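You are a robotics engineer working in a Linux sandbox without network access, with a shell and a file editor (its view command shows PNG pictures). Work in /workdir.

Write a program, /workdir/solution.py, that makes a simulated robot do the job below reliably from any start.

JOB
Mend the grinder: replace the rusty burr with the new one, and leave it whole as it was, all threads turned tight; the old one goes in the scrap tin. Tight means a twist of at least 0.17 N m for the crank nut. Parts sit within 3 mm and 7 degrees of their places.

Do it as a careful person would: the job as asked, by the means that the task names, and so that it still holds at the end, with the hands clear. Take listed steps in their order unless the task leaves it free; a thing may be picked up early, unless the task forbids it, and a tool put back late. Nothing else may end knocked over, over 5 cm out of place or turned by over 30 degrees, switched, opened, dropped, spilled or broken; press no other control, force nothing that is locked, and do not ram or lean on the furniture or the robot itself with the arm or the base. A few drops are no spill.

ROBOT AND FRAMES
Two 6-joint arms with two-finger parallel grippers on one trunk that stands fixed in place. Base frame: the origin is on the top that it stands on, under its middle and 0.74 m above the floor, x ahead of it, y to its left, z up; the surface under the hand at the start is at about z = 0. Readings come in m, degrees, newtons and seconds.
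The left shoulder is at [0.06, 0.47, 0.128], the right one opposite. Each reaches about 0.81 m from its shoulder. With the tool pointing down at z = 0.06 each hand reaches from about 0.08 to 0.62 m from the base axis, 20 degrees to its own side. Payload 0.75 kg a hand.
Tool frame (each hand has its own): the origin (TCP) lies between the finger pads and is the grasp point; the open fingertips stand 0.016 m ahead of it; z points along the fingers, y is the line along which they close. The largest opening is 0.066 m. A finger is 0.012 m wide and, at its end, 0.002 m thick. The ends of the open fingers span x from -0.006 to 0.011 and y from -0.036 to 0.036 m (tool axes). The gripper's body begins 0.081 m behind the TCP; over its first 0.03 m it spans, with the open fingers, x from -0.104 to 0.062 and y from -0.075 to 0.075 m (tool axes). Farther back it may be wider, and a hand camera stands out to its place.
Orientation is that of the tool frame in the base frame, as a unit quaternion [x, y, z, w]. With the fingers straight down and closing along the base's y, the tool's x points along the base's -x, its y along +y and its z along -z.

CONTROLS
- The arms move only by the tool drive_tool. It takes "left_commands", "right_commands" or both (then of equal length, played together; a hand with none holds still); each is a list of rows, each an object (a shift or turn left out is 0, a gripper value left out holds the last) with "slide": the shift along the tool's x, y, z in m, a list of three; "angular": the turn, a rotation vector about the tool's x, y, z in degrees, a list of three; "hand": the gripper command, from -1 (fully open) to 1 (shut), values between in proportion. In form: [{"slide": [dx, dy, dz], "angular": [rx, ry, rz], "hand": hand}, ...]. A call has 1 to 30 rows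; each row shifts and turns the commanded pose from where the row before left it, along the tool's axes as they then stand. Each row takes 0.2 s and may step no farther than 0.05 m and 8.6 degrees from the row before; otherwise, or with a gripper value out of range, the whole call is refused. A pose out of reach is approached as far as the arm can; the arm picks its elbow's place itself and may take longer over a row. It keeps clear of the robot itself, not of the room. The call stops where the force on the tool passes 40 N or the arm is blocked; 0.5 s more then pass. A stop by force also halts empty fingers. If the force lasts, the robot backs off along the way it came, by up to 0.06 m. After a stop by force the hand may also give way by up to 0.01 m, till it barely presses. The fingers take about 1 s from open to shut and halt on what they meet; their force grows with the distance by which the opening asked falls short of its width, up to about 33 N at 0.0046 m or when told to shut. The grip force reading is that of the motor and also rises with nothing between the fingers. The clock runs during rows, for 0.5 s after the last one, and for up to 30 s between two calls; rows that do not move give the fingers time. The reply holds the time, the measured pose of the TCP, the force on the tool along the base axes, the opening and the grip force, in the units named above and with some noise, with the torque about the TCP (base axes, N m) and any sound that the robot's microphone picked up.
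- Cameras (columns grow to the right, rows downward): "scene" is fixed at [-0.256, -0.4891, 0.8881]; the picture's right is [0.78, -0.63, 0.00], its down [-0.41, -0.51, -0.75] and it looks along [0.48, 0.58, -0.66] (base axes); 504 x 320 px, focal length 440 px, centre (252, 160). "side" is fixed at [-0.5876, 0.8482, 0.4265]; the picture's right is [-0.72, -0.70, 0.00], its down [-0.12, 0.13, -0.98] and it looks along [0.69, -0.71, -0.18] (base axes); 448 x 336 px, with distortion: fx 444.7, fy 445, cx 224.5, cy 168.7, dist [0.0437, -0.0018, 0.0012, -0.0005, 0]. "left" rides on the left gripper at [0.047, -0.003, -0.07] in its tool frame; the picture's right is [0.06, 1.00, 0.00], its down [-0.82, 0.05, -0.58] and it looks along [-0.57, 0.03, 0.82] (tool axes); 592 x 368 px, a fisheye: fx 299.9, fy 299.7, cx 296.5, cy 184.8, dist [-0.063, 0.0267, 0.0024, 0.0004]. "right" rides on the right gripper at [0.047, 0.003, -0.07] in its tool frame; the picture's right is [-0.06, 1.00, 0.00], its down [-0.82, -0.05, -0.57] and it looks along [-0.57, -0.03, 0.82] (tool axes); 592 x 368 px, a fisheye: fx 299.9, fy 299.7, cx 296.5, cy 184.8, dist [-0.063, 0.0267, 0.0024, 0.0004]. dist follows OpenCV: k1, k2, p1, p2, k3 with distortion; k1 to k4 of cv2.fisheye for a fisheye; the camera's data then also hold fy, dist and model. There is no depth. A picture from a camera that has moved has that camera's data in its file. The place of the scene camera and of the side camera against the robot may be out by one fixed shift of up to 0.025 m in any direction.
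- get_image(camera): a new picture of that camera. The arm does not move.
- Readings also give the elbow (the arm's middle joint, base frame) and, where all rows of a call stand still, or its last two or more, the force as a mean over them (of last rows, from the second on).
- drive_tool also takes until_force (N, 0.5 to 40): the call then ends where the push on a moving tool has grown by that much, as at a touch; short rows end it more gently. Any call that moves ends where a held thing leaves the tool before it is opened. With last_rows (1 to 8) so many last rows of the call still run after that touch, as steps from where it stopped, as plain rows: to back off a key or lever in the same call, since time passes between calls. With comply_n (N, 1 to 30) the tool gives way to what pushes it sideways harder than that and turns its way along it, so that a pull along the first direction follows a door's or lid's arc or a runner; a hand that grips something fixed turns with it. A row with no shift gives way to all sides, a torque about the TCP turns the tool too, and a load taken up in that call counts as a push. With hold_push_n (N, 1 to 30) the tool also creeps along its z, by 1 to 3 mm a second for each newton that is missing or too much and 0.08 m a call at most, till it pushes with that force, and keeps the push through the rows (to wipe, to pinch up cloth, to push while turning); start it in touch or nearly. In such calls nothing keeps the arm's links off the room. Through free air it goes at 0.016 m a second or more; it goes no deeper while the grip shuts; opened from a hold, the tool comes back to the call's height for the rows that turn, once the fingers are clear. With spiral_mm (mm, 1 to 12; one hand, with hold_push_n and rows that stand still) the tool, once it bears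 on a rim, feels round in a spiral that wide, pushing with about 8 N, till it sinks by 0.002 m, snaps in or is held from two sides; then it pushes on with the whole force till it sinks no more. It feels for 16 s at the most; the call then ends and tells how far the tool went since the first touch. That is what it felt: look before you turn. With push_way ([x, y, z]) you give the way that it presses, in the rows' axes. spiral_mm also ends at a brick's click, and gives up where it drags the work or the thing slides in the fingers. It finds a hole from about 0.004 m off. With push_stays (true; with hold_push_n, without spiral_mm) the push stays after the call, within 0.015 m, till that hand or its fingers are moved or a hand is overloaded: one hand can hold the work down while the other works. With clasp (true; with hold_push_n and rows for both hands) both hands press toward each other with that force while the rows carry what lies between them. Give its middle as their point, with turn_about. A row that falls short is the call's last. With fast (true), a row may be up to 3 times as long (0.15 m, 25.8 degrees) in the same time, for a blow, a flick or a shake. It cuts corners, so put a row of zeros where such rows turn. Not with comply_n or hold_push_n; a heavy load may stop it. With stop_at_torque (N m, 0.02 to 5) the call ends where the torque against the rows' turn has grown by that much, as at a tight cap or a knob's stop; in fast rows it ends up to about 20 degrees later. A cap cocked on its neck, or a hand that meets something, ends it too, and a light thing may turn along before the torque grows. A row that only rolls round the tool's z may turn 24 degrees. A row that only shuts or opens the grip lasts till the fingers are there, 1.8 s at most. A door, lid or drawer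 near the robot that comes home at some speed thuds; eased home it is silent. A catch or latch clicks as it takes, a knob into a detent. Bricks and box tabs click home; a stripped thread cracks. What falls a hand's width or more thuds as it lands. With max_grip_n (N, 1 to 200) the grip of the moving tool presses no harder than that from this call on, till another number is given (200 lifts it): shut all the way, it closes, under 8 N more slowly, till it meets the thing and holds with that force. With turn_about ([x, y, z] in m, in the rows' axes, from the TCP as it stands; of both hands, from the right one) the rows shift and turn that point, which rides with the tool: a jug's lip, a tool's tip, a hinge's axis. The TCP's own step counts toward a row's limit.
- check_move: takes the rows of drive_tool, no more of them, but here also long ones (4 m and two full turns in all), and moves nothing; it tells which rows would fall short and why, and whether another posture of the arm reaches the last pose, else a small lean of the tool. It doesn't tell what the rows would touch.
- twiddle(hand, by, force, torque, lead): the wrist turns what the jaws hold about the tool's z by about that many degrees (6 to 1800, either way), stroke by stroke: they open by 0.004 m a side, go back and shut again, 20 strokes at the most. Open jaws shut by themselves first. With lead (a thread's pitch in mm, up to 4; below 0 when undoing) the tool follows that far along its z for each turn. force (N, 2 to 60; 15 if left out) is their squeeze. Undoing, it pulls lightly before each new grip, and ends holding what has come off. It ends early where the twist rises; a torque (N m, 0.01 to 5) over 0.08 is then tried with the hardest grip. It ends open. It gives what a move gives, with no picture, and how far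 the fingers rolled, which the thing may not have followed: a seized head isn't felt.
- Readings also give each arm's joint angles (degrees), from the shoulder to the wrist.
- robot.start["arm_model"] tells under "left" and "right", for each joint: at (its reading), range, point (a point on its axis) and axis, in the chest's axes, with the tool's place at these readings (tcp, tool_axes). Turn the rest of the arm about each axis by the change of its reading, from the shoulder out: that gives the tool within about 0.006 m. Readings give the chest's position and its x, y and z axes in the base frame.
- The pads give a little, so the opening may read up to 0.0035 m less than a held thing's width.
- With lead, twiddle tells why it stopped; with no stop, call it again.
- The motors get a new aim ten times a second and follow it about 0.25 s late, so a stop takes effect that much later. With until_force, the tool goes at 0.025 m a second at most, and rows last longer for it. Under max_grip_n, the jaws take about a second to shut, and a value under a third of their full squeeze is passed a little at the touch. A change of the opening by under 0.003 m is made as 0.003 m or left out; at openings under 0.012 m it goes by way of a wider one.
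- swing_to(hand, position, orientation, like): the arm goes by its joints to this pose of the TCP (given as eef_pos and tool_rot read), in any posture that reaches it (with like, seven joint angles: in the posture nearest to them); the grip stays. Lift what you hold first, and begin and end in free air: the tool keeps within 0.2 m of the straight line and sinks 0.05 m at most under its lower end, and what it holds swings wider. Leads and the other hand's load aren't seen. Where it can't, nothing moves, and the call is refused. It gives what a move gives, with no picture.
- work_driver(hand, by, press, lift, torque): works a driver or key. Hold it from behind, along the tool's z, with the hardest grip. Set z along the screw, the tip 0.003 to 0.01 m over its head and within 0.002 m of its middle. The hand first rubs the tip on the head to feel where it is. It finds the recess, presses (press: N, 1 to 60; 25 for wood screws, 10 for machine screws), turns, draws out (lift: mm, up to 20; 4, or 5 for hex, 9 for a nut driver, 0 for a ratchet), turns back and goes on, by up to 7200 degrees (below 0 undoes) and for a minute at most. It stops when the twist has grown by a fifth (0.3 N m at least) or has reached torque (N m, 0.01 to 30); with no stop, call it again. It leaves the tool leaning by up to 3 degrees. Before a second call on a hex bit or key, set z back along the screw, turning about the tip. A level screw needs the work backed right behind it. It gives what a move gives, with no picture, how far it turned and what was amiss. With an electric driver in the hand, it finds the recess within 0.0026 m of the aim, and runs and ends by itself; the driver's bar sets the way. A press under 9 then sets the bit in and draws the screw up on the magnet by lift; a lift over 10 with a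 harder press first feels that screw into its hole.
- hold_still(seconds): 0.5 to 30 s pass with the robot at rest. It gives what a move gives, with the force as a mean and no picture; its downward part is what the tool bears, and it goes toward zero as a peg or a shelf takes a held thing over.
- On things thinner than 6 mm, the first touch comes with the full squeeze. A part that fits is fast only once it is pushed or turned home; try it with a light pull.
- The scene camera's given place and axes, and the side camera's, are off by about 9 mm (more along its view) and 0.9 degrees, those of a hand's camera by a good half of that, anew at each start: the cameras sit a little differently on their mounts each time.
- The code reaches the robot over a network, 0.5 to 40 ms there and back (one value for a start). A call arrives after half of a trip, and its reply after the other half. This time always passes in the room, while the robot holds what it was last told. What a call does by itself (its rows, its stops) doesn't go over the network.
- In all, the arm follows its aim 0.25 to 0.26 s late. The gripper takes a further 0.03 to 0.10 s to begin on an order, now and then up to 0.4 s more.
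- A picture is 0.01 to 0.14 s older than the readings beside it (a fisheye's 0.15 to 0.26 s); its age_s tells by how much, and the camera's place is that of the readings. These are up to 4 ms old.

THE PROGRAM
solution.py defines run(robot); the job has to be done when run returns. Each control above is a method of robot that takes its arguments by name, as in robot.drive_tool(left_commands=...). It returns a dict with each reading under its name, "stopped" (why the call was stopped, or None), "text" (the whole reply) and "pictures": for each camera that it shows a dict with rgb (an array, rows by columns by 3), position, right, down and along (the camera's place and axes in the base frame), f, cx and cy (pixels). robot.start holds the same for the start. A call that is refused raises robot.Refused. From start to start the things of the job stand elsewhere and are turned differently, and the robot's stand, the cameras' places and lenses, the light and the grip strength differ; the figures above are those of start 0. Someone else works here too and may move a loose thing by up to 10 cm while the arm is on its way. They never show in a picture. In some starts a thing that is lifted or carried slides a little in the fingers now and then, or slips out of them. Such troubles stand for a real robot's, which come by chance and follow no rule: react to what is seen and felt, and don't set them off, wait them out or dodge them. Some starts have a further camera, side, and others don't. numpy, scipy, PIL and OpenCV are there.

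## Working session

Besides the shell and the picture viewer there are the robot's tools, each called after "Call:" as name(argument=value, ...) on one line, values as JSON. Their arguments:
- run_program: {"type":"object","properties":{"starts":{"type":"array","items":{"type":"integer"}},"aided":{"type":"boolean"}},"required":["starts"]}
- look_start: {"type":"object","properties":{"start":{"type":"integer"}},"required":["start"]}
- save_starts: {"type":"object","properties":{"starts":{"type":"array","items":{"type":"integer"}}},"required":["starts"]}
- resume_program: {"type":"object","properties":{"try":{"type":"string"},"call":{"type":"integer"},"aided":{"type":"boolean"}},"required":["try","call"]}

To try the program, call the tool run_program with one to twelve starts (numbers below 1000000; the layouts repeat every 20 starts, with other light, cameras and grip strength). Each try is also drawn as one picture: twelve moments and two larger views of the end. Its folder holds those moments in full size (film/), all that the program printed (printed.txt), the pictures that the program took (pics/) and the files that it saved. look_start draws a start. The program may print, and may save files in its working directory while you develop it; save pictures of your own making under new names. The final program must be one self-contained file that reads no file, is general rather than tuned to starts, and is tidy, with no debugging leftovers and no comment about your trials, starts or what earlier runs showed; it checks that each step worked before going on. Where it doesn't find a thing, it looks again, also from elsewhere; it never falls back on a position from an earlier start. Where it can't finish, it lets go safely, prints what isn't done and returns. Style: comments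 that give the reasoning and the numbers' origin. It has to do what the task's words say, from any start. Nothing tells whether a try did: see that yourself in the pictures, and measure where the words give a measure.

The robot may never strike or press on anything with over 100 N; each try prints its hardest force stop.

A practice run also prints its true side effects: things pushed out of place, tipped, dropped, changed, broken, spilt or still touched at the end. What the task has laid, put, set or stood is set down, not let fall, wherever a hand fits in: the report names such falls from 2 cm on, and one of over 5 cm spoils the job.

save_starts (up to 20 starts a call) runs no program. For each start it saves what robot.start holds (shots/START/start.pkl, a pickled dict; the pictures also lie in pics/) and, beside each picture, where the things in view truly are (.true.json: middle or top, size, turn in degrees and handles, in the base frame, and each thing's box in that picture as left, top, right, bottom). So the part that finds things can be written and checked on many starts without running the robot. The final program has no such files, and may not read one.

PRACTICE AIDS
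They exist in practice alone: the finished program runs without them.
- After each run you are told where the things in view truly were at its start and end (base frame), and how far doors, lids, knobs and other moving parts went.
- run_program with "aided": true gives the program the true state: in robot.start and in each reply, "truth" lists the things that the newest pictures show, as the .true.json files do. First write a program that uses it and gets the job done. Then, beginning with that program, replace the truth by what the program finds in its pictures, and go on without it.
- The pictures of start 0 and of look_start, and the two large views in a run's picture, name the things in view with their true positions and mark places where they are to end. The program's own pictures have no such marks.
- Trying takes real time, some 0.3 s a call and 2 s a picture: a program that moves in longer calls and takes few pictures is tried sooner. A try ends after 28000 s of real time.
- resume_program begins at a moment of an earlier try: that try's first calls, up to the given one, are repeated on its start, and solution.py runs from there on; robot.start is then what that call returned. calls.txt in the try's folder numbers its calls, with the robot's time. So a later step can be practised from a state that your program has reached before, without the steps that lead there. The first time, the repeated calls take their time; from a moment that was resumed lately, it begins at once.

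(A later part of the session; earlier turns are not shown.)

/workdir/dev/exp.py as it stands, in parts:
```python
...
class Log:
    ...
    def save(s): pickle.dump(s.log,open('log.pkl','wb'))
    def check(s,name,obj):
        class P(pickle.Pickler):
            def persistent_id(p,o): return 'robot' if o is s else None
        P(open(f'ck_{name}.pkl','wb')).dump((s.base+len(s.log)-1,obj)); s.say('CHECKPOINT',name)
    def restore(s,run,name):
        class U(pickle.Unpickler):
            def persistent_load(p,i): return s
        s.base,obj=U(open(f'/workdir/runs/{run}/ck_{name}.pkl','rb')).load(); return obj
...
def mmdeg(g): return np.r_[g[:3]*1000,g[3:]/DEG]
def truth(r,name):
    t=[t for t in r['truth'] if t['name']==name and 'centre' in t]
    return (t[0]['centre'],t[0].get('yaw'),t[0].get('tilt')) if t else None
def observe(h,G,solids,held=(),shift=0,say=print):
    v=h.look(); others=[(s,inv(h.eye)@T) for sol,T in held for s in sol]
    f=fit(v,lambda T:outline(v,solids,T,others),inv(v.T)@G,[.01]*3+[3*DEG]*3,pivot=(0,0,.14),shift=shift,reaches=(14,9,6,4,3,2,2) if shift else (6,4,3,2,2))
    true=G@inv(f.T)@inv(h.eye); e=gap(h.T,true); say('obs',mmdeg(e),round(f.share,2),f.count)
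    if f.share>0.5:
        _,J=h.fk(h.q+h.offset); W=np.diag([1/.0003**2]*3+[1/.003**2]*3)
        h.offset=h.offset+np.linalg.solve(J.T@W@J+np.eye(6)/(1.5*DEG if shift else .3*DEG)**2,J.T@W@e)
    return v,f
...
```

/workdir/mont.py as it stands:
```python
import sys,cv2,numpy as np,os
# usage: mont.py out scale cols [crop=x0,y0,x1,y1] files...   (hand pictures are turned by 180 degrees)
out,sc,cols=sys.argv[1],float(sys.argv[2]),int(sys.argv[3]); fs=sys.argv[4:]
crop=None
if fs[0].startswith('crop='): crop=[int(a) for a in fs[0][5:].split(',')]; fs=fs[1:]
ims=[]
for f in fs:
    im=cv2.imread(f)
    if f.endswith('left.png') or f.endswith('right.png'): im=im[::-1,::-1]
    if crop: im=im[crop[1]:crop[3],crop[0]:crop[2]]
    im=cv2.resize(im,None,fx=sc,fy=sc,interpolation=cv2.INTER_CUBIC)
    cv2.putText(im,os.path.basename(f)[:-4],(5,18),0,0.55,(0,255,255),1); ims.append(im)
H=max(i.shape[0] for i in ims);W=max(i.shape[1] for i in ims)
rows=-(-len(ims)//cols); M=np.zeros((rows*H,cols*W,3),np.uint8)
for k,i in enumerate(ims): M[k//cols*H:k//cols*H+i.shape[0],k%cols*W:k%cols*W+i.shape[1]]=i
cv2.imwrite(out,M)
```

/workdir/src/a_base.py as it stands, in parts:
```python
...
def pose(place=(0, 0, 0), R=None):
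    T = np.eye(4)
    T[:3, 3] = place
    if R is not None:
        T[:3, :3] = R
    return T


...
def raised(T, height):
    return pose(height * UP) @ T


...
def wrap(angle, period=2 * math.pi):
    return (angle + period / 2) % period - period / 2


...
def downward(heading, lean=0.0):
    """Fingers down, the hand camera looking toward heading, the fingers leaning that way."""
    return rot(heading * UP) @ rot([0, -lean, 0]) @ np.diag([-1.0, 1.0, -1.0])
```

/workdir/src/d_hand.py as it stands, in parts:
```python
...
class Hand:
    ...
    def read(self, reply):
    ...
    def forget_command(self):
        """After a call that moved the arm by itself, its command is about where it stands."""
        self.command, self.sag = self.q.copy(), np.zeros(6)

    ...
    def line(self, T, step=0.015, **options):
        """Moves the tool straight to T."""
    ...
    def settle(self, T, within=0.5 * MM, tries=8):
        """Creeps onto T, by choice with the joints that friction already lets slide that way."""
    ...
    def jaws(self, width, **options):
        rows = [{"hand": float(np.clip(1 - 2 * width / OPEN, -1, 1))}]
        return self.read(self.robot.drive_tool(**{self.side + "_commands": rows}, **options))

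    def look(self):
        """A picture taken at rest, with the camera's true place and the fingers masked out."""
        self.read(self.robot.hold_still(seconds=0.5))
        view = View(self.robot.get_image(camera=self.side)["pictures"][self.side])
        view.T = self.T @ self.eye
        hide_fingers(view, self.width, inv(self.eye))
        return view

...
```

Call:
resume_program(try="010_start0", call=128, aided=true)

```text
start 0: the program ran to its end; ended at 335 s after 145 calls; force stops 2, the hardest at 40 N; side effects: none; picture: runs/011_start0/film.png
truly, at the start (base frame, m): new burr middle [0.186, 0.257, 0.011], turned 46.0 degrees; grinder hopper middle [0.245, 0.1, 0.138], turned -90.0 degrees; grinder crank middle [0.245, 0.058, 0.189], turned -90.0 degrees; crank nut middle [0.245, 0.1, 0.188], turned -90.0 degrees; rusty burr middle [0.245, 0.1, 0.108], turned -90.0 degrees; scrap tin top [0.239, -0.068, 0.004], turned 89.0 degrees; grinder drawer middle [0.227, 0.1, 0.028], slid to 0.0 (shut 0.0, open 0.065); leaflet middle [0.469, 0.013, 0.133], turned -97.0 degrees
truly, at the end (base frame, m): new burr middle [0.246, 0.096, 0.161], turned 78.0 degrees; grinder hopper middle [0.245, 0.1, 0.138], turned -132.0 degrees; grinder crank middle [0.3, 0.285, 0.02], turned -89.0 degrees; crank nut middle [0.117, 0.172, 0.007], turned 159.0 degrees; rusty burr middle [0.245, 0.1, 0.108], turned -92.0 degrees; scrap tin top [0.239, -0.068, 0.004], turned 89.0 degrees; grinder drawer middle [0.227, 0.1, 0.028], slid to 0.0 (shut 0.0, open 0.065); scrap tin middle [0.239, -0.068, 0.013], turned 89.0 degrees; leaflet middle [0.469, 0.013, 0.133], turned -97.0 degrees
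truly, parts that move: grinder drawer slides from 0 (shut) to 65 (open) mm: 0 at the start, 0 to 0 on the way, 0 at the end
```

```bash
cd /workdir; tail -3 runs/010*/calls.txt; cat runs/011*/out.txt
```

```text
189 246.9 s drive_tool
190 247.9 s hold_still
191 247.9 s get_image
[195] obs [ 2.46 -8.35  0.44 -0.07  1.05  1.23] 0.1 18
[204] shut 194.3 [-1.13 -2.08  6.34 -0.39  0.    0.26] -27 0.0236 [ 4.  -4.  -2.6] stopped in row 1 (left hand): the force on the tool passed its limit at 40 N (the readings are from after the stop); the commanded pose is now the measured one
[207] lift 196.2 [ 0.11 -4.19  5.61 -0.78 -0.19 -0.14] -28 0.0241 [-2.8  2.1 -3.2] None
[208] truth [('rusty burr', ([0.244, 0.1, 0.108], -89.0, 0))]
[209] lift 197.1 [-2.14  5.07 24.39 -1.54 -0.61  0.13] -28 0.0241 [ 0.4 -1.5 -4.6] None
[210] truth [('rusty burr', ([0.244, 0.1, 0.108], -89.0, 0))]
[211] lift 198.7 [-0.64 -1.69 18.77 -1.97 -0.78 -0.36] -28 0.0241 [-3.8  6.9 -2.5] None
[212] truth [('rusty burr', ([0.244, 0.1, 0.108], -89.0, 0))]
[213] lift 199.8 [-1.04 -2.01  8.9  -1.13 -0.27 -0.32] -28 0.0241 [-2.3  7.5 -3.4] None
[214] truth [('rusty burr', ([0.244, 0.1, 0.108], -89.0, 0))]
[215] lift 202.0 [-0.76 -2.05  3.97 -0.64 -0.01 -0.18] -28 0.0241 [-4.5  7.1 -4.2] None
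[216] truth [('rusty burr', ([0.244, 0.1, 0.108], -89.0, 0))]
[217] lift 204.4 [-1.07 -1.    2.98 -0.39  0.09 -0.1 ] -28 0.0241 [-4.   7.5 -4.3] None
[218] truth [('rusty burr', ([0.244, 0.1, 0.108], -89.0, 0))]
[222] above 211.1 [-1.91  3.66 12.7   0.47  0.01  0.12] -19 0.0241 [  5.6 -15.4  -0.3] None
[225] down 214.0 [-1.33  3.85 -4.34  0.24  0.14  0.05] -20 0.0241 [-3.7  7.6  0.6] None
[226] truth [('rusty burr', ([0.244, 0.1, 0.108], -89.0, 0))]
[231] truth [('rusty burr', ([0.244, 0.1, 0.108], -89.0, 0))]
[236] obs [ 0.42 -0.25 -0.96 -0.21  0.57 -0.09] 0.49 109
[239] obs [12.11 -2.89 -0.45 -0.6   4.92  0.91] 0.22 39
[242] obs [ 3.96 -2.3   0.29 -0.39  2.62  0.5 ] 0.13 28
[245] obs [ 2.    0.36 -0.04 -0.85  0.47 -0.67] 0.06 15
[248] obs [ 2.73 -0.36 -1.73  1.01 -0.24 -0.26] 0.09 19
[251] obs [2.63 0.39 0.19 0.37 1.42 1.08] 0.1 22
[254] obs [-0.6   0.09  0.15 -0.08 -0.34  0.09] 0.32 77
[276] shut 271.5 [ 0.62 -0.95 -0.8  -0.2  -0.24  0.31] -75 0.0493 [-3.2  4.5  1.7] None
[280] truth [('new burr', ([0.186, 0.255, 0.109], 46.0, 0))]
[284] CHECKPOINT new_held
[290] pose [-0.71  0.7   0.    0.25  0.7   0.71  0.02  0.1   0.01  0.01 -1.    0.24] [-1.    0.04  0.03  0.24  0.03  0.02  1.   -0.16  0.04  1.   -0.02  0.27]
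[293] pose [-1.   -0.    0.    0.25 -0.    1.    0.02  0.1  -0.    0.02 -1.    0.24] [-1.    0.04  0.03  0.24  0.03  0.01  1.   -0.16  0.04  1.   -0.02  0.27]
[296] pose [ 0.01 -1.    0.01  0.25 -1.   -0.01  0.01  0.09 -0.01 -0.01 -1.    0.24] [-1.    0.04  0.03  0.24  0.03  0.01  1.   -0.16  0.04  1.   -0.02  0.27]
[299] low 300.6 [-0.24  0.28 -0.92  0.16 -0.13 -0.2 ] -28 0.0488 [ 4.  -9.6  1. ] None
[300] truth [('new burr', ([0.245, 0.097, 0.186], 83.0, 1))]
[309] low 308.2 [ 0.82 -0.11  0.37 -0.05 -0.08  0.07] -28 0.0486 [ 0.2  4.1 20.7] None
[310] truth [('new burr', ([0.246, 0.098, 0.161], 82.0, 0))]
[319] low 316.1 [-0.24 -0.45 -2.19  0.59  0.4  -0.02] -28 0.0434 [-1.9  3.2 -4. ] None
[320] truth [('new burr', ([0.246, 0.094, 0.173], 78.0, 8))]
[325] low 320.2 [-0.3  -0.2  -0.2   0.02  0.09  0.  ] -28 0.0434 [-4.5  6.7  3.6] None
[326] truth [('new burr', ([0.246, 0.095, 0.161], 78.0, 8))]
[327] down 322.8 [-0.32 -1.31 10.74 -1.57 -0.55  0.02] -28 0.0425 [ 0.8 -0.1 30.2] None
[328] truth [('new burr', ([0.246, 0.095, 0.161], 79.0, 7))]
[330] truth [('new burr', ([0.245, 0.096, 0.161], 78.0, 0))]
[336] CHECKPOINT new_in
```

Call:
resume_program(try="010_start0", call=191, aided=true)

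```text
start 0: the program ran to its end; ended at 405 s after 148 calls; force stops 25, the hardest at 60 N; side effects: spice hopper is still touched; picture: runs/012_start0/film.png
truly, at the start (base frame, m): new burr middle [0.186, 0.257, 0.011], turned 46.0 degrees; grinder hopper middle [0.245, 0.1, 0.138], turned -90.0 degrees; grinder crank middle [0.245, 0.058, 0.189], turned -90.0 degrees; crank nut middle [0.245, 0.1, 0.188], turned -90.0 degrees; rusty burr middle [0.245, 0.1, 0.108], turned -90.0 degrees; scrap tin top [0.239, -0.068, 0.004], turned 89.0 degrees; grinder drawer middle [0.227, 0.1, 0.028], slid to 0.0 (shut 0.0, open 0.065); leaflet middle [0.469, 0.013, 0.133], turned -97.0 degrees
truly, at the end (base frame, m): new burr middle [0.177, 0.254, 0.011], turned 42.0 degrees; grinder hopper middle [0.171, 0.367, 0.042], turned -74.0 degrees; grinder crank middle [0.3, 0.285, 0.02], turned -89.0 degrees; crank nut middle [0.117, 0.172, 0.007], turned 159.0 degrees; rusty burr middle [0.245, 0.1, 0.108], turned -90.0 degrees; scrap tin top [0.239, -0.068, 0.004], turned 89.0 degrees; grinder drawer middle [0.227, 0.1, 0.028], slid to 0.0 (shut 0.0, open 0.065); scrap tin middle [0.239, -0.068, 0.013], turned 89.0 degrees; leaflet middle [0.469, 0.013, 0.133], turned -97.0 degrees
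truly, parts that move: grinder drawer slides from 0 (shut) to 65 (open) mm: 0 at the start, 0 to 0 on the way, 0 at the end
```

```bash
cd /workdir; cat runs/012*/out.txt | cut -c1-220; P=runs/012_start0/pics; F=($(ls $P/*right.png)); python3 mont.py v/a.png 1.5 2 ${F[@]:1:4}; F=($(ls $P/*left.png)); echo ${#F[@]}; python3 mont.py v/b.png 0.8 4 ${F[@]:2:20};python3 mont.py v/c.png 0.8 4 ${F[@]:22:20}
```

```text
[195] obs [ 0.1  -0.03  0.62 -0.04  0.15 -0.02] 0.62 167
[197] shut 253.6 [ 0.02  0.14 -1.1   0.    0.29  0.23] -28 0.0637 [ 6.2 -8.4  2.9] None
[200] lift 255.8 [ 0.01  0.25 -5.96 -0.01  0.28  0.23] -28 0.0637 [  0.5   2.1 -19.1] None
[201] truth [('rusty burr', ([0.245, 0.1, 0.108], -90.0, 0))]
[202] lift 257.4 [  0.06   0.11 -12.94   0.4    0.29   0.21] -28 0.0637 [ -0.1  -0.9 -29.4] None
[203] truth [('rusty burr', ([0.245, 0.1, 0.108], -90.0, 0))]
[204] lift 259.9 [ 0.14  1.05 -4.66  0.51  0.2   0.13] -28 0.0097 [-0.5  2.1  0.2] stopped in row 7 (left hand): the held thing left the tool; the commanded pose is now the measured one
[205] truth [('rusty burr', ([0.245, 0.1, 0.108], -90.0, 0))]
[206] lift 262.3 [  0.21   0.84 -29.53   1.8    0.69  -0.02] -28 0.0099 [-0.9  1.4  0.6] stopped in row 10 (left hand): the force on the tool passed its limit at 45 N (the readings are from after the stop); the commanded
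[207] truth [('rusty burr', ([0.245, 0.1, 0.108], -90.0, 0))]
[208] lift 264.7 [  0.31   0.69 -59.48   2.62   0.98  -0.13] -28 0.0097 [0.4 0.3 0.6] stopped in row 9 (left hand): the force on the tool passed its limit at 42 N (the readings are from after the stop); the commanded pos
[209] truth [('rusty burr', ([0.245, 0.1, 0.108], -90.0, 0))]
[210] lift 267.1 [  0.33   0.6  -89.47   3.49   1.28  -0.27] -28 0.0097 [ 0.3  1.8 -0.5] stopped in row 9 (left hand): the force on the tool passed its limit at 42 N (the readings are from after the stop); the commanded 
[211] truth [('rusty burr', ([0.245, 0.1, 0.108], -90.0, 0))]
[215] above 271.6 [  6.84 166.01 113.21  11.66   3.82   2.  ] -25 0.0103 [ 2.3 -6.1  5. ] stopped in row 3 (left hand): the force on the tool passed its limit at 55 N (the readings are from after the stop); the commanded
[218] down 275.0 [  6.6  165.79 113.04  12.21   3.83   1.91] -25 0.0103 [-2.5  1.7 -0.7] stopped in row 9 (left hand): the force on the tool passed its limit at 40 N (the readings are from after the stop); the commanded 
[219] truth [('rusty burr', ([0.245, 0.1, 0.108], -90.0, 0))]
[224] truth [('rusty burr', ([0.245, 0.1, 0.108], -90.0, 0))]
[229] obs [-0.05 -0.53 -1.55 -0.21  0.28 -0.01] 0.83 181
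[232] obs [-0.43  0.49  0.48 -0.32 -0.26 -0.15] 0.9 158
[235] obs [ 0.43 -0.53  0.58  0.2  -0.15  0.04] 0.79 170
[238] obs [-0.35  0.14 -0.8  -0.06 -0.72 -0.06] 0.69 171
[241] obs [ 0.14  0.56  0.39  0.27 -0.18  0.01] 0.71 151
[244] obs [ 0.15 -0.47  0.52 -0.03  0.61  0.36] 0.66 172
[247] obs [-0.09 -0.28 -0.18  0.11  0.14 -0.19] 0.68 187
[268] shut 333.1 [ 0.41  0.73 -0.8   0.21 -0.15 -0.  ] -76 0.049 [ 3.3 -4.3  0.2] None
[272] truth [('new burr', ([0.177, 0.254, 0.011], 42.0, 0))]
[276] CHECKPOINT new_held
[282] pose [-0.7   0.71 -0.    0.24  0.71  0.7   0.01  0.1   0.01  0.01 -1.    0.24] [-1.    0.04  0.03  0.24  0.03  0.01  1.   -0.16  0.04  1.   -0.02  0.27]
[285] pose [-1.    0.   -0.    0.25  0.    1.    0.01  0.1   0.    0.01 -1.    0.24] [-1.    0.04  0.03  0.24  0.03  0.01  1.   -0.16  0.04  1.   -0.02  0.27]
[288] pose [-0.   -1.   -0.    0.25 -1.    0.    0.01  0.1  -0.01  0.   -1.    0.24] [-1.    0.04  0.03  0.24  0.03  0.01  1.   -0.16  0.04  1.   -0.01  0.27]
[298] low 368.1 [ 0.43 -0.98  7.08 -1.   -0.32  0.07] -28 0.0 [ 1.7 -2.9 10.9] None
[299] truth [('new burr', ([0.177, 0.254, 0.011], 42.0, 0))]
[308] low 377.0 [-1.26  2.34 36.73 -4.14 -1.92  0.03] -28 0.0 [-2.3  3.6 -3.6] stopped in row 1 (left hand): the force on the tool passed its limit at 50 N (the readings are from after the stop); the commanded pose is no
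[309] truth [('new burr', ([0.177, 0.254, 0.011], 42.0, 0))]
[318] low 385.8 [-2.32  4.59 56.94 -6.14 -3.    0.03] -28 0.0 [-3.   5.  -2.7] stopped in row 1 (left hand): the force on the tool passed its limit at 54 N (the readings are from after the stop); the commanded pose is no
[319] truth [('new burr', ([0.177, 0.254, 0.011], 42.0, 0))]
[328] low 394.4 [-2.8   6.05 70.47 -8.   -3.98  0.02] -28 0.0 [-0.5  1.1  0.5] stopped in row 1 (left hand): the force on the tool passed its limit at 54 N (the readings are from after the stop); the commanded pose is no
[329] truth [('new burr', ([0.177, 0.254, 0.011], 42.0, 0))]
[330] down 398.3 [-2.79  6.09 86.46 -8.2  -4.07  0.02] -28 0.0 [-0.2  0.7  0.5] stopped in row 17 (left hand): the force on the tool passed its limit at 43 N (the readings are from after the stop); the commanded pose is 
[331] truth [('new burr', ([0.177, 0.254, 0.011], 42.0, 0))]
[333] truth [('new burr', ([0.177, 0.254, 0.011], 42.0, 0))]
[339] CHECKPOINT new_in
37
```

View /workdir/v/a.png

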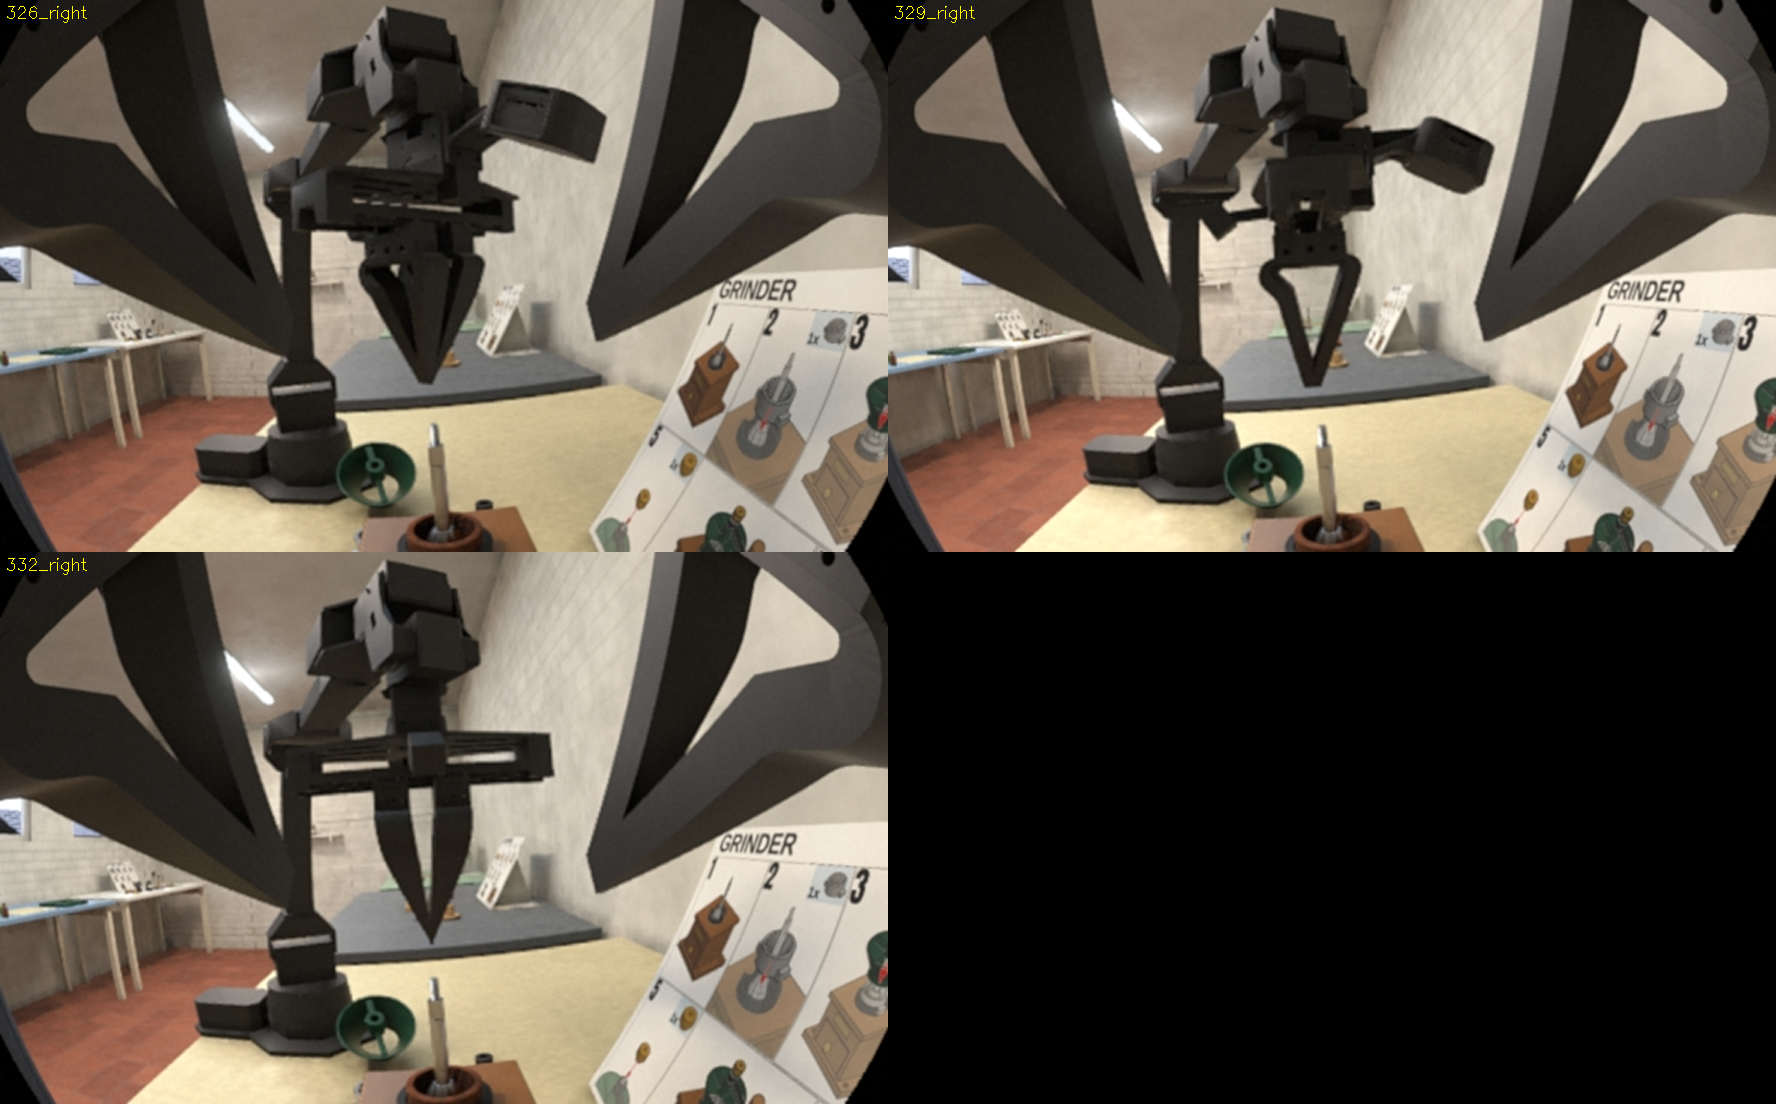

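```bash
cd /workdir; P=runs/012_start0/pics; F=($(ls $P/*left.png)); python3 mont.py v/b.png 0.8 4 ${F[@]:1:3} ${F[@]:20:9}; P=runs/011_start0/pics; F=($(ls $P/*left.png));  python3 mont.py v/c.png 0.8 4 ${F[@]:25:4}; sed -n 74,84p runs/012_start0/calls.txt | head -0; python3 - <<'E'
import pickle
L=pickle.load(open('/workdir/runs/012_start0/log.pkl','rb'))
for i in range(268-191-3,273-191):
    n,k,r=L[i]; print(i+191,n,r.get('left_gripper_width'),r.get('left_gripper_force'),r.get('left_wrist_force'),r.get('stopped'),r.get('left_eef_pos'))
E
```

```text
265 drive_tool 0.0659 0.1 [3.6, -3.7, -1.7] None [0.1831, 0.2555, 0.028]
266 hold_still 0.0659 0.1 [3.1, -4.2, -0.9] None [0.183, 0.2557, 0.0279]
267 get_image None None None None None
268 drive_tool 0.049 32.6 [3.3, -4.3, 0.2] None [0.1832, 0.256, 0.0278]
269 hold_still 0.049 32.8 [2.6, -3.7, 0.4] None [0.1832, 0.256, 0.0278]
270 get_image None None None None None
271 drive_tool 0.0 24.9 [0.5, -1.8, 0.0] stopped in row 5 (left hand): the held thing left the tool; the commanded pose is now the measured one [0.1817, 0.2555, 0.0961]
272 get_image None None None None None
```

View /workdir/v/b.png

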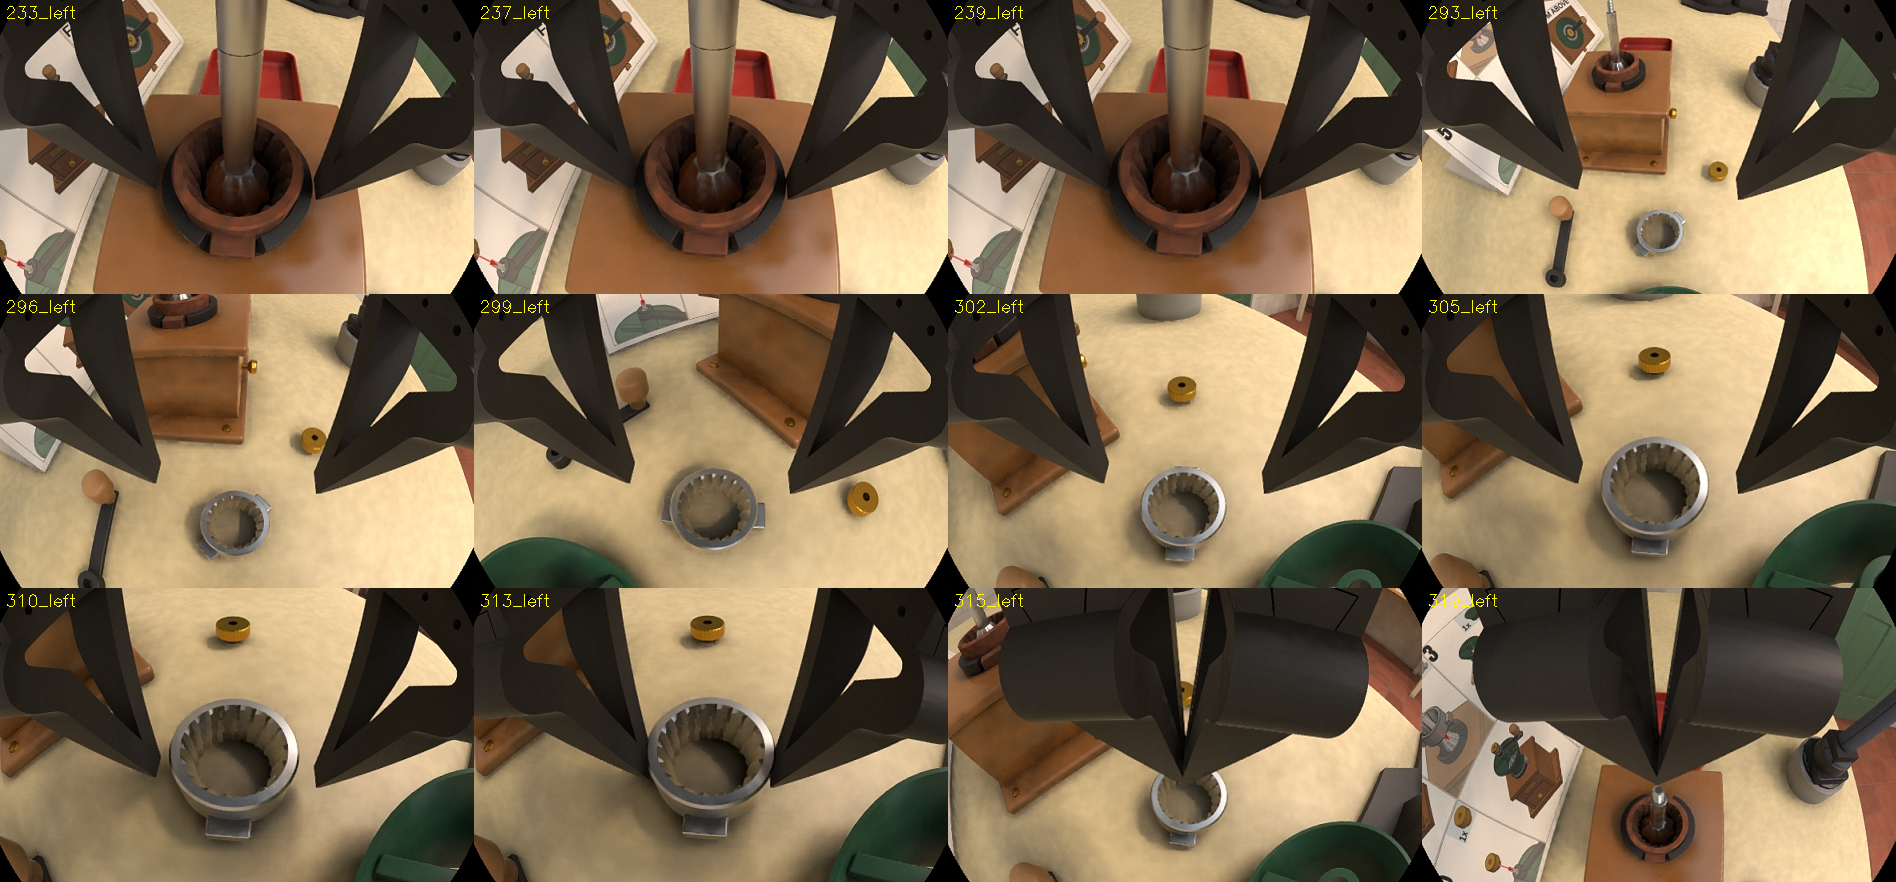

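```bash
cd /workdir; cat > solution.py <<'E'
import sys; sys.path.insert(0,'/workdir/dev')
from exp import *
def run(robot):
    R=Log(robot)
    try: main(R)
    finally: R.save()
def main(R):
    say=R.say
    h,G=R.restore('010_start0','bare'); g=G[:3,3]; side=h.side; H=-90*DEG
    def tr(*names):
        r=R.get_image(camera=side); say('truth',[(n,truth(r,n)) for n in names]); return truth(r,names[0])
    def st(n,T): say(n,h.reply['t'],mmdeg(gap(T,h.T)),round(h.q[5]/DEG),h.width,h.force,(h.reply['stopped'] or '')[:60])
    def at(x,y,z,hd=H,lean=0): return pose([x,y,z],downward(hd,lean))
    def put(x,y,z,top,name,hd=H,lean=0,w=0.045):
        h.line(at(x,y,top,hd,lean),0.02); h.line(at(x,y,z+0.015,hd,lean),0.015); T=at(x,y,z,hd,lean); st('above',T); h.look()
        h.line(at(x,y,z-0.005,hd,lean),0.003); st('down',T); tr(name); h.jaws(w); h.look(); h.line(raised(h.T,0.05),0.01); tr(name); h.line(at(x,y,top,hd,lean),0.02)
    S=BODY
    T=at(g[0],g[1]-.003,.128); h.line(raised(T,.015)); h.line(T,0.005); observe(h,G,S,say=say); h.settle(T); h.jaws(0); st('shut',T); h.look()
    assert h.width<0.055
    for dz in (0.005,0.012,0.025,0.05,0.08,0.11):
        h.line(raised(T,dz),0.003); st('lift',raised(T,dz)); tr('rusty burr'); assert h.width>0.04
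    h.line(at(g[0],g[1]-0.07,.235,H,10*DEG)); h.line(at(0.239,-0.068,0.13,H,10*DEG)); assert h.width>0.04
    put(0.239,-0.071,0.035,0.12,'rusty burr',w=0.066)
    h.line(at(g[0],g[1]-0.09,.235,H,15*DEG))
    for T in (at(g[0],g[1]+.07,.24),at(g[0],g[1],.22),at(g[0],g[1],.15),at(g[0],g[1],.15,H+45*DEG),at(g[0],g[1],.15,H+90*DEG),at(g[0],g[1],.13),at(g[0],g[1]+.03,.14,H,20*DEG)):
        h.line(T,0.015); observe(h,G,S,say=say)
    h.line(at(g[0],g[1],.24)); h.line(at(.186,.257,.24)); h.line(at(.186,.257,.1,-134*DEG))
    R.check('empty',(h,G))
    for off,z in ((0,.028),(4,.028),(-2,.028),(-4,.028),(0,.022),(7,.028),(4,.028)):
        b,yaw,_=tr('new burr'); hb=wrap(yaw*DEG+134*DEG,math.pi)-134*DEG
        T=at(*(np.array(b[:2])+off*MM*way(hb)[:2]),z,hb); h.line(raised(T,0.03)); h.line(T,0.005); h.settle(T); h.jaws(0); st(f'shut {off}',T)
        h.line(raised(T,0.1)); st('lift',raised(T,0.1)); tr('new burr')
        if h.width>0.04:
            h.line(raised(T,0.05)@pose([0,0.02,0]),0.03);h.line(raised(T,0.1),0.03); st('shaken',raised(T,0.1)); tr('new burr')
            h.line(raised(T,0.01));  h.line(raised(T,-0.003),0.003)
        h.jaws(0.066); h.line(raised(T,0.05))
E
```

```text
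(no output)
```

Call:
resume_program(try="010_start0", call=191, aided=true)

```text
start 0: the program crashed; ended at 261 s after 15 calls; force stops 0; side effects: spice hopper is still touched; picture: runs/013_start0/film.png
truly, at the start (base frame, m): new burr middle [0.186, 0.257, 0.011], turned 46.0 degrees; grinder hopper middle [0.245, 0.1, 0.138], turned -90.0 degrees; grinder crank middle [0.245, 0.058, 0.189], turned -90.0 degrees; crank nut middle [0.245, 0.1, 0.188], turned -90.0 degrees; rusty burr middle [0.245, 0.1, 0.108], turned -90.0 degrees; scrap tin top [0.239, -0.068, 0.004], turned 89.0 degrees; grinder drawer middle [0.227, 0.1, 0.028], slid to 0.0 (shut 0.0, open 0.065); leaflet middle [0.469, 0.013, 0.133], turned -97.0 degrees
truly, at the end (base frame, m): new burr middle [0.186, 0.257, 0.011], turned 46.0 degrees; grinder hopper middle [0.171, 0.366, 0.042], turned -75.0 degrees; grinder crank middle [0.3, 0.285, 0.02], turned -89.0 degrees; crank nut middle [0.117, 0.172, 0.007], turned 159.0 degrees; rusty burr middle [0.245, 0.101, 0.108], turned -88.0 degrees; scrap tin top [0.239, -0.068, 0.004], turned 89.0 degrees; grinder drawer middle [0.227, 0.1, 0.028], slid to 0.0 (shut 0.0, open 0.065); scrap tin middle [0.239, -0.068, 0.013], turned 89.0 degrees; leaflet middle [0.469, 0.013, 0.133], turned -97.0 degrees
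truly, parts that move: grinder drawer slides from 0 (shut) to 65 (open) mm: 0 at the start, 0 to 0 on the way, 0 at the end
Traceback (most recent call last):
  File "solution.py", line 5, in run
    try: main(R)
         ~~~~^^^
  File "solution.py", line 21, in main
    h.line(raised(T,dz),0.003); st('lift',raised(T,dz)); tr('rusty burr'); assert h.width>0.04
                                                                                  ^^^^^^^^^^^^
AssertionError
```

```bash
cd /workdir; cat runs/013*/out.txt | cut -c1-220
```

```text
[195] obs [ 0.2  -0.02  0.3  -0.01  0.12  0.18] 0.67 178
[196] shut 252.9 [-0.22 -0.15 -1.38  0.19  0.05 -0.01] -28 0.0493 [-0.8  1.7  2.2] 
[199] lift 255.2 [ 0.21 -0.36 -0.38  0.51  0.18  0.09] -28 0.0493 [-1.2  1.3 -5.5] 
[200] truth [('rusty burr', ([0.245, 0.1, 0.114], -90.0, 0))]
[201] lift 256.3 [ 0.13 -0.18 -4.34  0.71  0.21  0.07] -28 0.0493 [-0.2 -0.6 -6.1] 
[202] truth [('rusty burr', ([0.245, 0.1, 0.117], -90.0, 1))]
[203] lift 258.1 [-0.99  0.04 -3.82  0.35  0.29 -0.07] -28 0.0493 [ 1.4 -1.5 -4.8] 
[204] truth [('rusty burr', ([0.244, 0.1, 0.131], -90.0, 0))]
[205] lift 261.4 [ 0.17  0.56  1.06  0.   -0.24 -0.27] -28 0.0097 [-0.3  1.9  0. ] stopped in row 10 (left hand): the held thing left the tool;
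[206] truth [('rusty burr', ([0.245, 0.101, 0.108], -88.0, 0))]
```

```bash
cd /workdir; python3 - <<'E'
s=open('solution.py').read()
s=s.replace("    S=BODY\n","    S=BODY; h.read(R.start); h.forget_command(); R.base=206; h.jaws(0.066)\n")
open('solution.py','w').write(s)
E
```

```text
(no output)
```

Call:
resume_program(try="013_start0", call=205, aided=true)

```text
start 0: the program ran to its end; ended at 443 s after 168 calls; force stops 0; side effects: spice hopper is still touched; picture: runs/014_start0/film.png
truly, at the start (base frame, m): new burr middle [0.186, 0.257, 0.011], turned 46.0 degrees; grinder hopper middle [0.245, 0.1, 0.138], turned -90.0 degrees; grinder crank middle [0.245, 0.058, 0.189], turned -90.0 degrees; crank nut middle [0.245, 0.1, 0.188], turned -90.0 degrees; rusty burr middle [0.245, 0.1, 0.108], turned -90.0 degrees; scrap tin top [0.239, -0.068, 0.004], turned 89.0 degrees; grinder drawer middle [0.227, 0.1, 0.028], slid to 0.0 (shut 0.0, open 0.065); leaflet middle [0.469, 0.013, 0.133], turned -97.0 degrees
truly, at the end (base frame, m): new burr middle [0.179, 0.253, 0.011], turned 49.0 degrees; grinder hopper middle [0.171, 0.367, 0.042], turned -74.0 degrees; grinder crank middle [0.3, 0.285, 0.02], turned -89.0 degrees; crank nut middle [0.117, 0.172, 0.007], turned 159.0 degrees; rusty burr middle [0.239, -0.068, 0.015], turned -89.0 degrees; scrap tin top [0.239, -0.068, 0.004], turned 89.0 degrees; grinder drawer middle [0.227, 0.1, 0.028], slid to 0.0 (shut 0.0, open 0.065); scrap tin middle [0.239, -0.068, 0.013], turned 89.0 degrees; leaflet middle [0.469, 0.013, 0.133], turned -97.0 degrees
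truly, parts that move: grinder drawer slides from 0 (shut) to 65 (open) mm: 0 at the start, 0 to 0 on the way, 0 at the end
```

```bash
cd /workdir; cat runs/014*/out.txt | cut -c1-220
```

```text
[211] obs [ 0.25 -0.1   0.23 -0.06  0.1   0.13] 0.69 175
[213] shut 268.0 [ 0.24  0.27 -0.14 -0.19 -0.08 -0.11] -28 0.0493 [-1.7  2.6  3.5] 
[216] lift 270.1 [ 1.17 -0.22  1.49  0.    0.08  0.12] -28 0.0493 [ 0.6 -4.1 -3.3] 
[217] truth [('rusty burr', ([0.246, 0.099, 0.115], -89.0, 0))]
[218] lift 271.1 [-0.53 -0.1  -0.81  0.3   0.09  0.02] -28 0.0493 [ 0.2 -0.1 -5.6] 
[219] truth [('rusty burr', ([0.244, 0.1, 0.119], -89.0, 1))]
[220] lift 272.6 [-0.75 -0.38 -0.89 -0.01 -0.04 -0.41] -28 0.0493 [ 0.5  0.2 -5.6] 
[221] truth [('rusty burr', ([0.244, 0.099, 0.132], -89.0, 0))]
[222] lift 275.0 [-1.    0.5  -1.26  0.18  0.15 -0.23] -28 0.0493 [ 0.4 -0.7 -7. ] 
[223] truth [('rusty burr', ([0.244, 0.1, 0.157], -89.0, 0))]
[224] lift 277.7 [-0.31 -0.15  0.33 -0.03  0.06 -0.18] -28 0.0493 [-0.3  0.7 -5.5] 
[225] truth [('rusty burr', ([0.244, 0.099, 0.188], -89.0, 0))]
[226] lift 280.3 [-0.05  0.23  0.43 -0.05 -0.01 -0.03] -28 0.0493 [-3.8  7.6 -5.7] 
[227] truth [('rusty burr', ([0.244, 0.099, 0.219], -89.0, 0))]
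[231] above 286.8 [-2.15  3.07  7.1   0.82  0.32 -0.02] -20 0.0493 [  6.  -18.5  -1.8] 
[234] down 289.5 [-1.02  0.96 -0.66 -0.09  0.04  0.04] -20 0.0493 [ 1.3 -6.2  7.3] 
[235] truth [('rusty burr', ([0.239, -0.068, 0.015], -89.0, 0))]
[240] truth [('rusty burr', ([0.239, -0.068, 0.015], -89.0, 0))]
[245] obs [-1.12 -0.42 -1.43 -0.19  0.06 -0.16] 0.9 198
[248] obs [ 0.28  0.39  0.36 -0.32 -0.15 -0.07] 0.95 167
[251] obs [ 0.66 -0.29  0.66  0.15 -0.08  0.06] 0.85 192
[254] obs [-0.09  0.65 -0.84 -0.46 -0.58  0.01] 0.78 193
[257] obs [ 0.25 -0.16  0.58  0.71 -0.22 -0.1 ] 0.81 174
[260] obs [ 0.14 -0.37  0.35 -0.02  0.62  0.27] 0.7 185
[263] obs [-0.23 -0.14 -0.   -0.05  0.15 -0.16] 0.73 202
[266] CHECKPOINT empty
[267] truth [('new burr', ([0.186, 0.257, 0.011], 46.0, 0))]
[271] shut 0 333.3 [ 0.44  0.07 -0.47  0.03  0.1   0.3 ] -76 0.0493 [ 0.8 -2.9  7.1] 
[272] lift 335.3 [-0.83  1.43 -2.41 -0.04  0.05 -0.15] -76 0.0493 [ 0.6  0.4 -6.3] 
[273] truth [('new burr', ([0.184, 0.257, 0.109], 45.0, 0))]
[275] shaken 337.2 [ 1.63 -0.75  0.17  0.02  0.11  0.33] -76 0.0493 [ 1.4  0.1 -5.5] 
[276] truth [('new burr', ([0.186, 0.255, 0.111], 46.0, 0))]
[281] truth [('new burr', ([0.184, 0.256, 0.011], 45.0, 0))]
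[292] shut 4 354.2 [-0.1  -0.59 -0.73  0.28  0.22  0.15] -75 0.0493 [-0.8  2.   0.2] 
[293] lift 356.1 [-0.6   0.36 -1.08 -0.41 -0.22 -0.08] -75 0.0493 [ 0.6 -0.2 -6.2] 
[294] truth [('new burr', ([0.183, 0.256, 0.11], 45.0, 1))]
[296] shaken 358.0 [ 1.29 -1.16 -0.91  0.19 -0.05 -0.15] -76 0.0493 [ 1.9  0.1 -5.5] 
[297] truth [('new burr', ([0.185, 0.255, 0.11], 45.0, 0))]
[302] truth [('new burr', ([0.183, 0.257, 0.011], 45.0, 0))]
[305] shut -2 368.5 [-0.36  0.57 -1.22  0.1   0.12  0.49] -76 0.0488 [ 1.5 -1.5  6.1] 
[306] lift 370.4 [ 0.55  1.46 -0.51  0.12  0.12  0.26] -77 0.0488 [-0.3  0.  -4.5] 
[307] truth [('new burr', ([0.182, 0.258, 0.111], 45.0, 0))]
[309] shaken 372.3 [ 1.83 -0.29 -0.14 -0.03 -0.1   0.08] -77 0.0488 [ 0.9  0.7 -5.8] 
[310] truth [('new burr', ([0.184, 0.256, 0.111], 45.0, 0))]
[315] truth [('new burr', ([0.182, 0.257, 0.011], 45.0, 0))]
[318] shut -4 382.1 [-0.14 -0.09 -0.88 -0.03 -0.12 -0.04] -77 0.0481 [ 3.9 -1.7  6.6] 
[319] lift 384.1 [-0.32  0.39 -1.09  0.05  0.02 -0.14] -77 0.0475 [-1.3 -1.4 -5.1] 
[320] truth [('new burr', ([0.179, 0.256, 0.11], 42.0, 1))]
[322] shaken 385.9 [-0.17  0.72 -0.38 -0.32 -0.15  0.36] -77 0.0475 [ 0.2  1.4 -5.8] 
[323] truth [('new burr', ([0.179, 0.256, 0.11], 43.0, 1))]
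[328] truth [('new burr', ([0.18, 0.255, 0.011], 43.0, 0))]
[331] shut 0 397.0 [-1.36 -0.27 -1.41  0.13  0.23 -0.32] -78 0.0493 [ 1.4 -2.5  6.2] 
[332] lift 399.0 [ 0.52  2.79  0.07 -0.1   0.02  0.02] -78 0.0493 [ 0.6 -0.4 -6.1] 
[333] truth [('new burr', ([0.18, 0.258, 0.111], 43.0, 0))]
[335] shaken 401.0 [-0.7   0.74  0.51 -0.08 -0.2  -0.08] -77 0.0493 [ 1.1  0.5 -6.2] 
[336] truth [('new burr', ([0.179, 0.256, 0.112], 42.0, 0))]
[341] truth [('new burr', ([0.181, 0.255, 0.011], 42.0, 0))]
[346] shut 7 413.4 [ 0.11 -0.2  -0.32 -0.01 -0.1  -0.32] -77 0.0493 [ 2.1 -4.2  0.3] 
[347] lift 415.3 [ 0.91  0.98 -0.49 -0.15 -0.15  0.39] -77 0.0493 [ 0.2 -0.8 -5.9] 
[348] truth [('new burr', ([0.181, 0.256, 0.11], 43.0, 0))]
[350] shaken 417.3 [-0.81  1.84 -0.35 -0.07 -0.1  -0.08] -77 0.0493 [ 1.9 -0.5 -5.2] 
[351] truth [('new burr', ([0.179, 0.256, 0.11], 42.0, 0))]
[356] truth [('new burr', ([0.18, 0.254, 0.011], 42.0, 0))]
[365] shut 4 432.5 [-0.19  0.49 -0.81  0.05 -0.09 -0.08] -77 0.0493 [ 0.1 -2.   3.6] 
[366] lift 434.4 [-0.09  0.84 -0.9   0.04  0.11 -0.11] -78 0.0493 [ 0.8 -1.1 -5.6] 
[367] truth [('new burr', ([0.179, 0.254, 0.11], 42.0, 0))]
[369] shaken 436.3 [ 0.19 -0.27  0.98 -0.3  -0.1  -0.  ] -77 0.0491 [ 0.8  0.2 -5.9] 
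[370] truth [('new burr', ([0.179, 0.254, 0.11], 49.0, 0))]
```

```bash
cd /workdir; P=runs/014_start0/pics; F=($(ls $P/*left.png)); python3 mont.py v/b.png 0.8 4 ${F[@]:2:1} ${F[@]:5:1} ${F[@]:8:6} ${F[@]:13:8}; python3 mont.py v/a.png 2.4 3 crop=166,40,426,368 ${F[@]:17:3}
```

```text
(no output)
```

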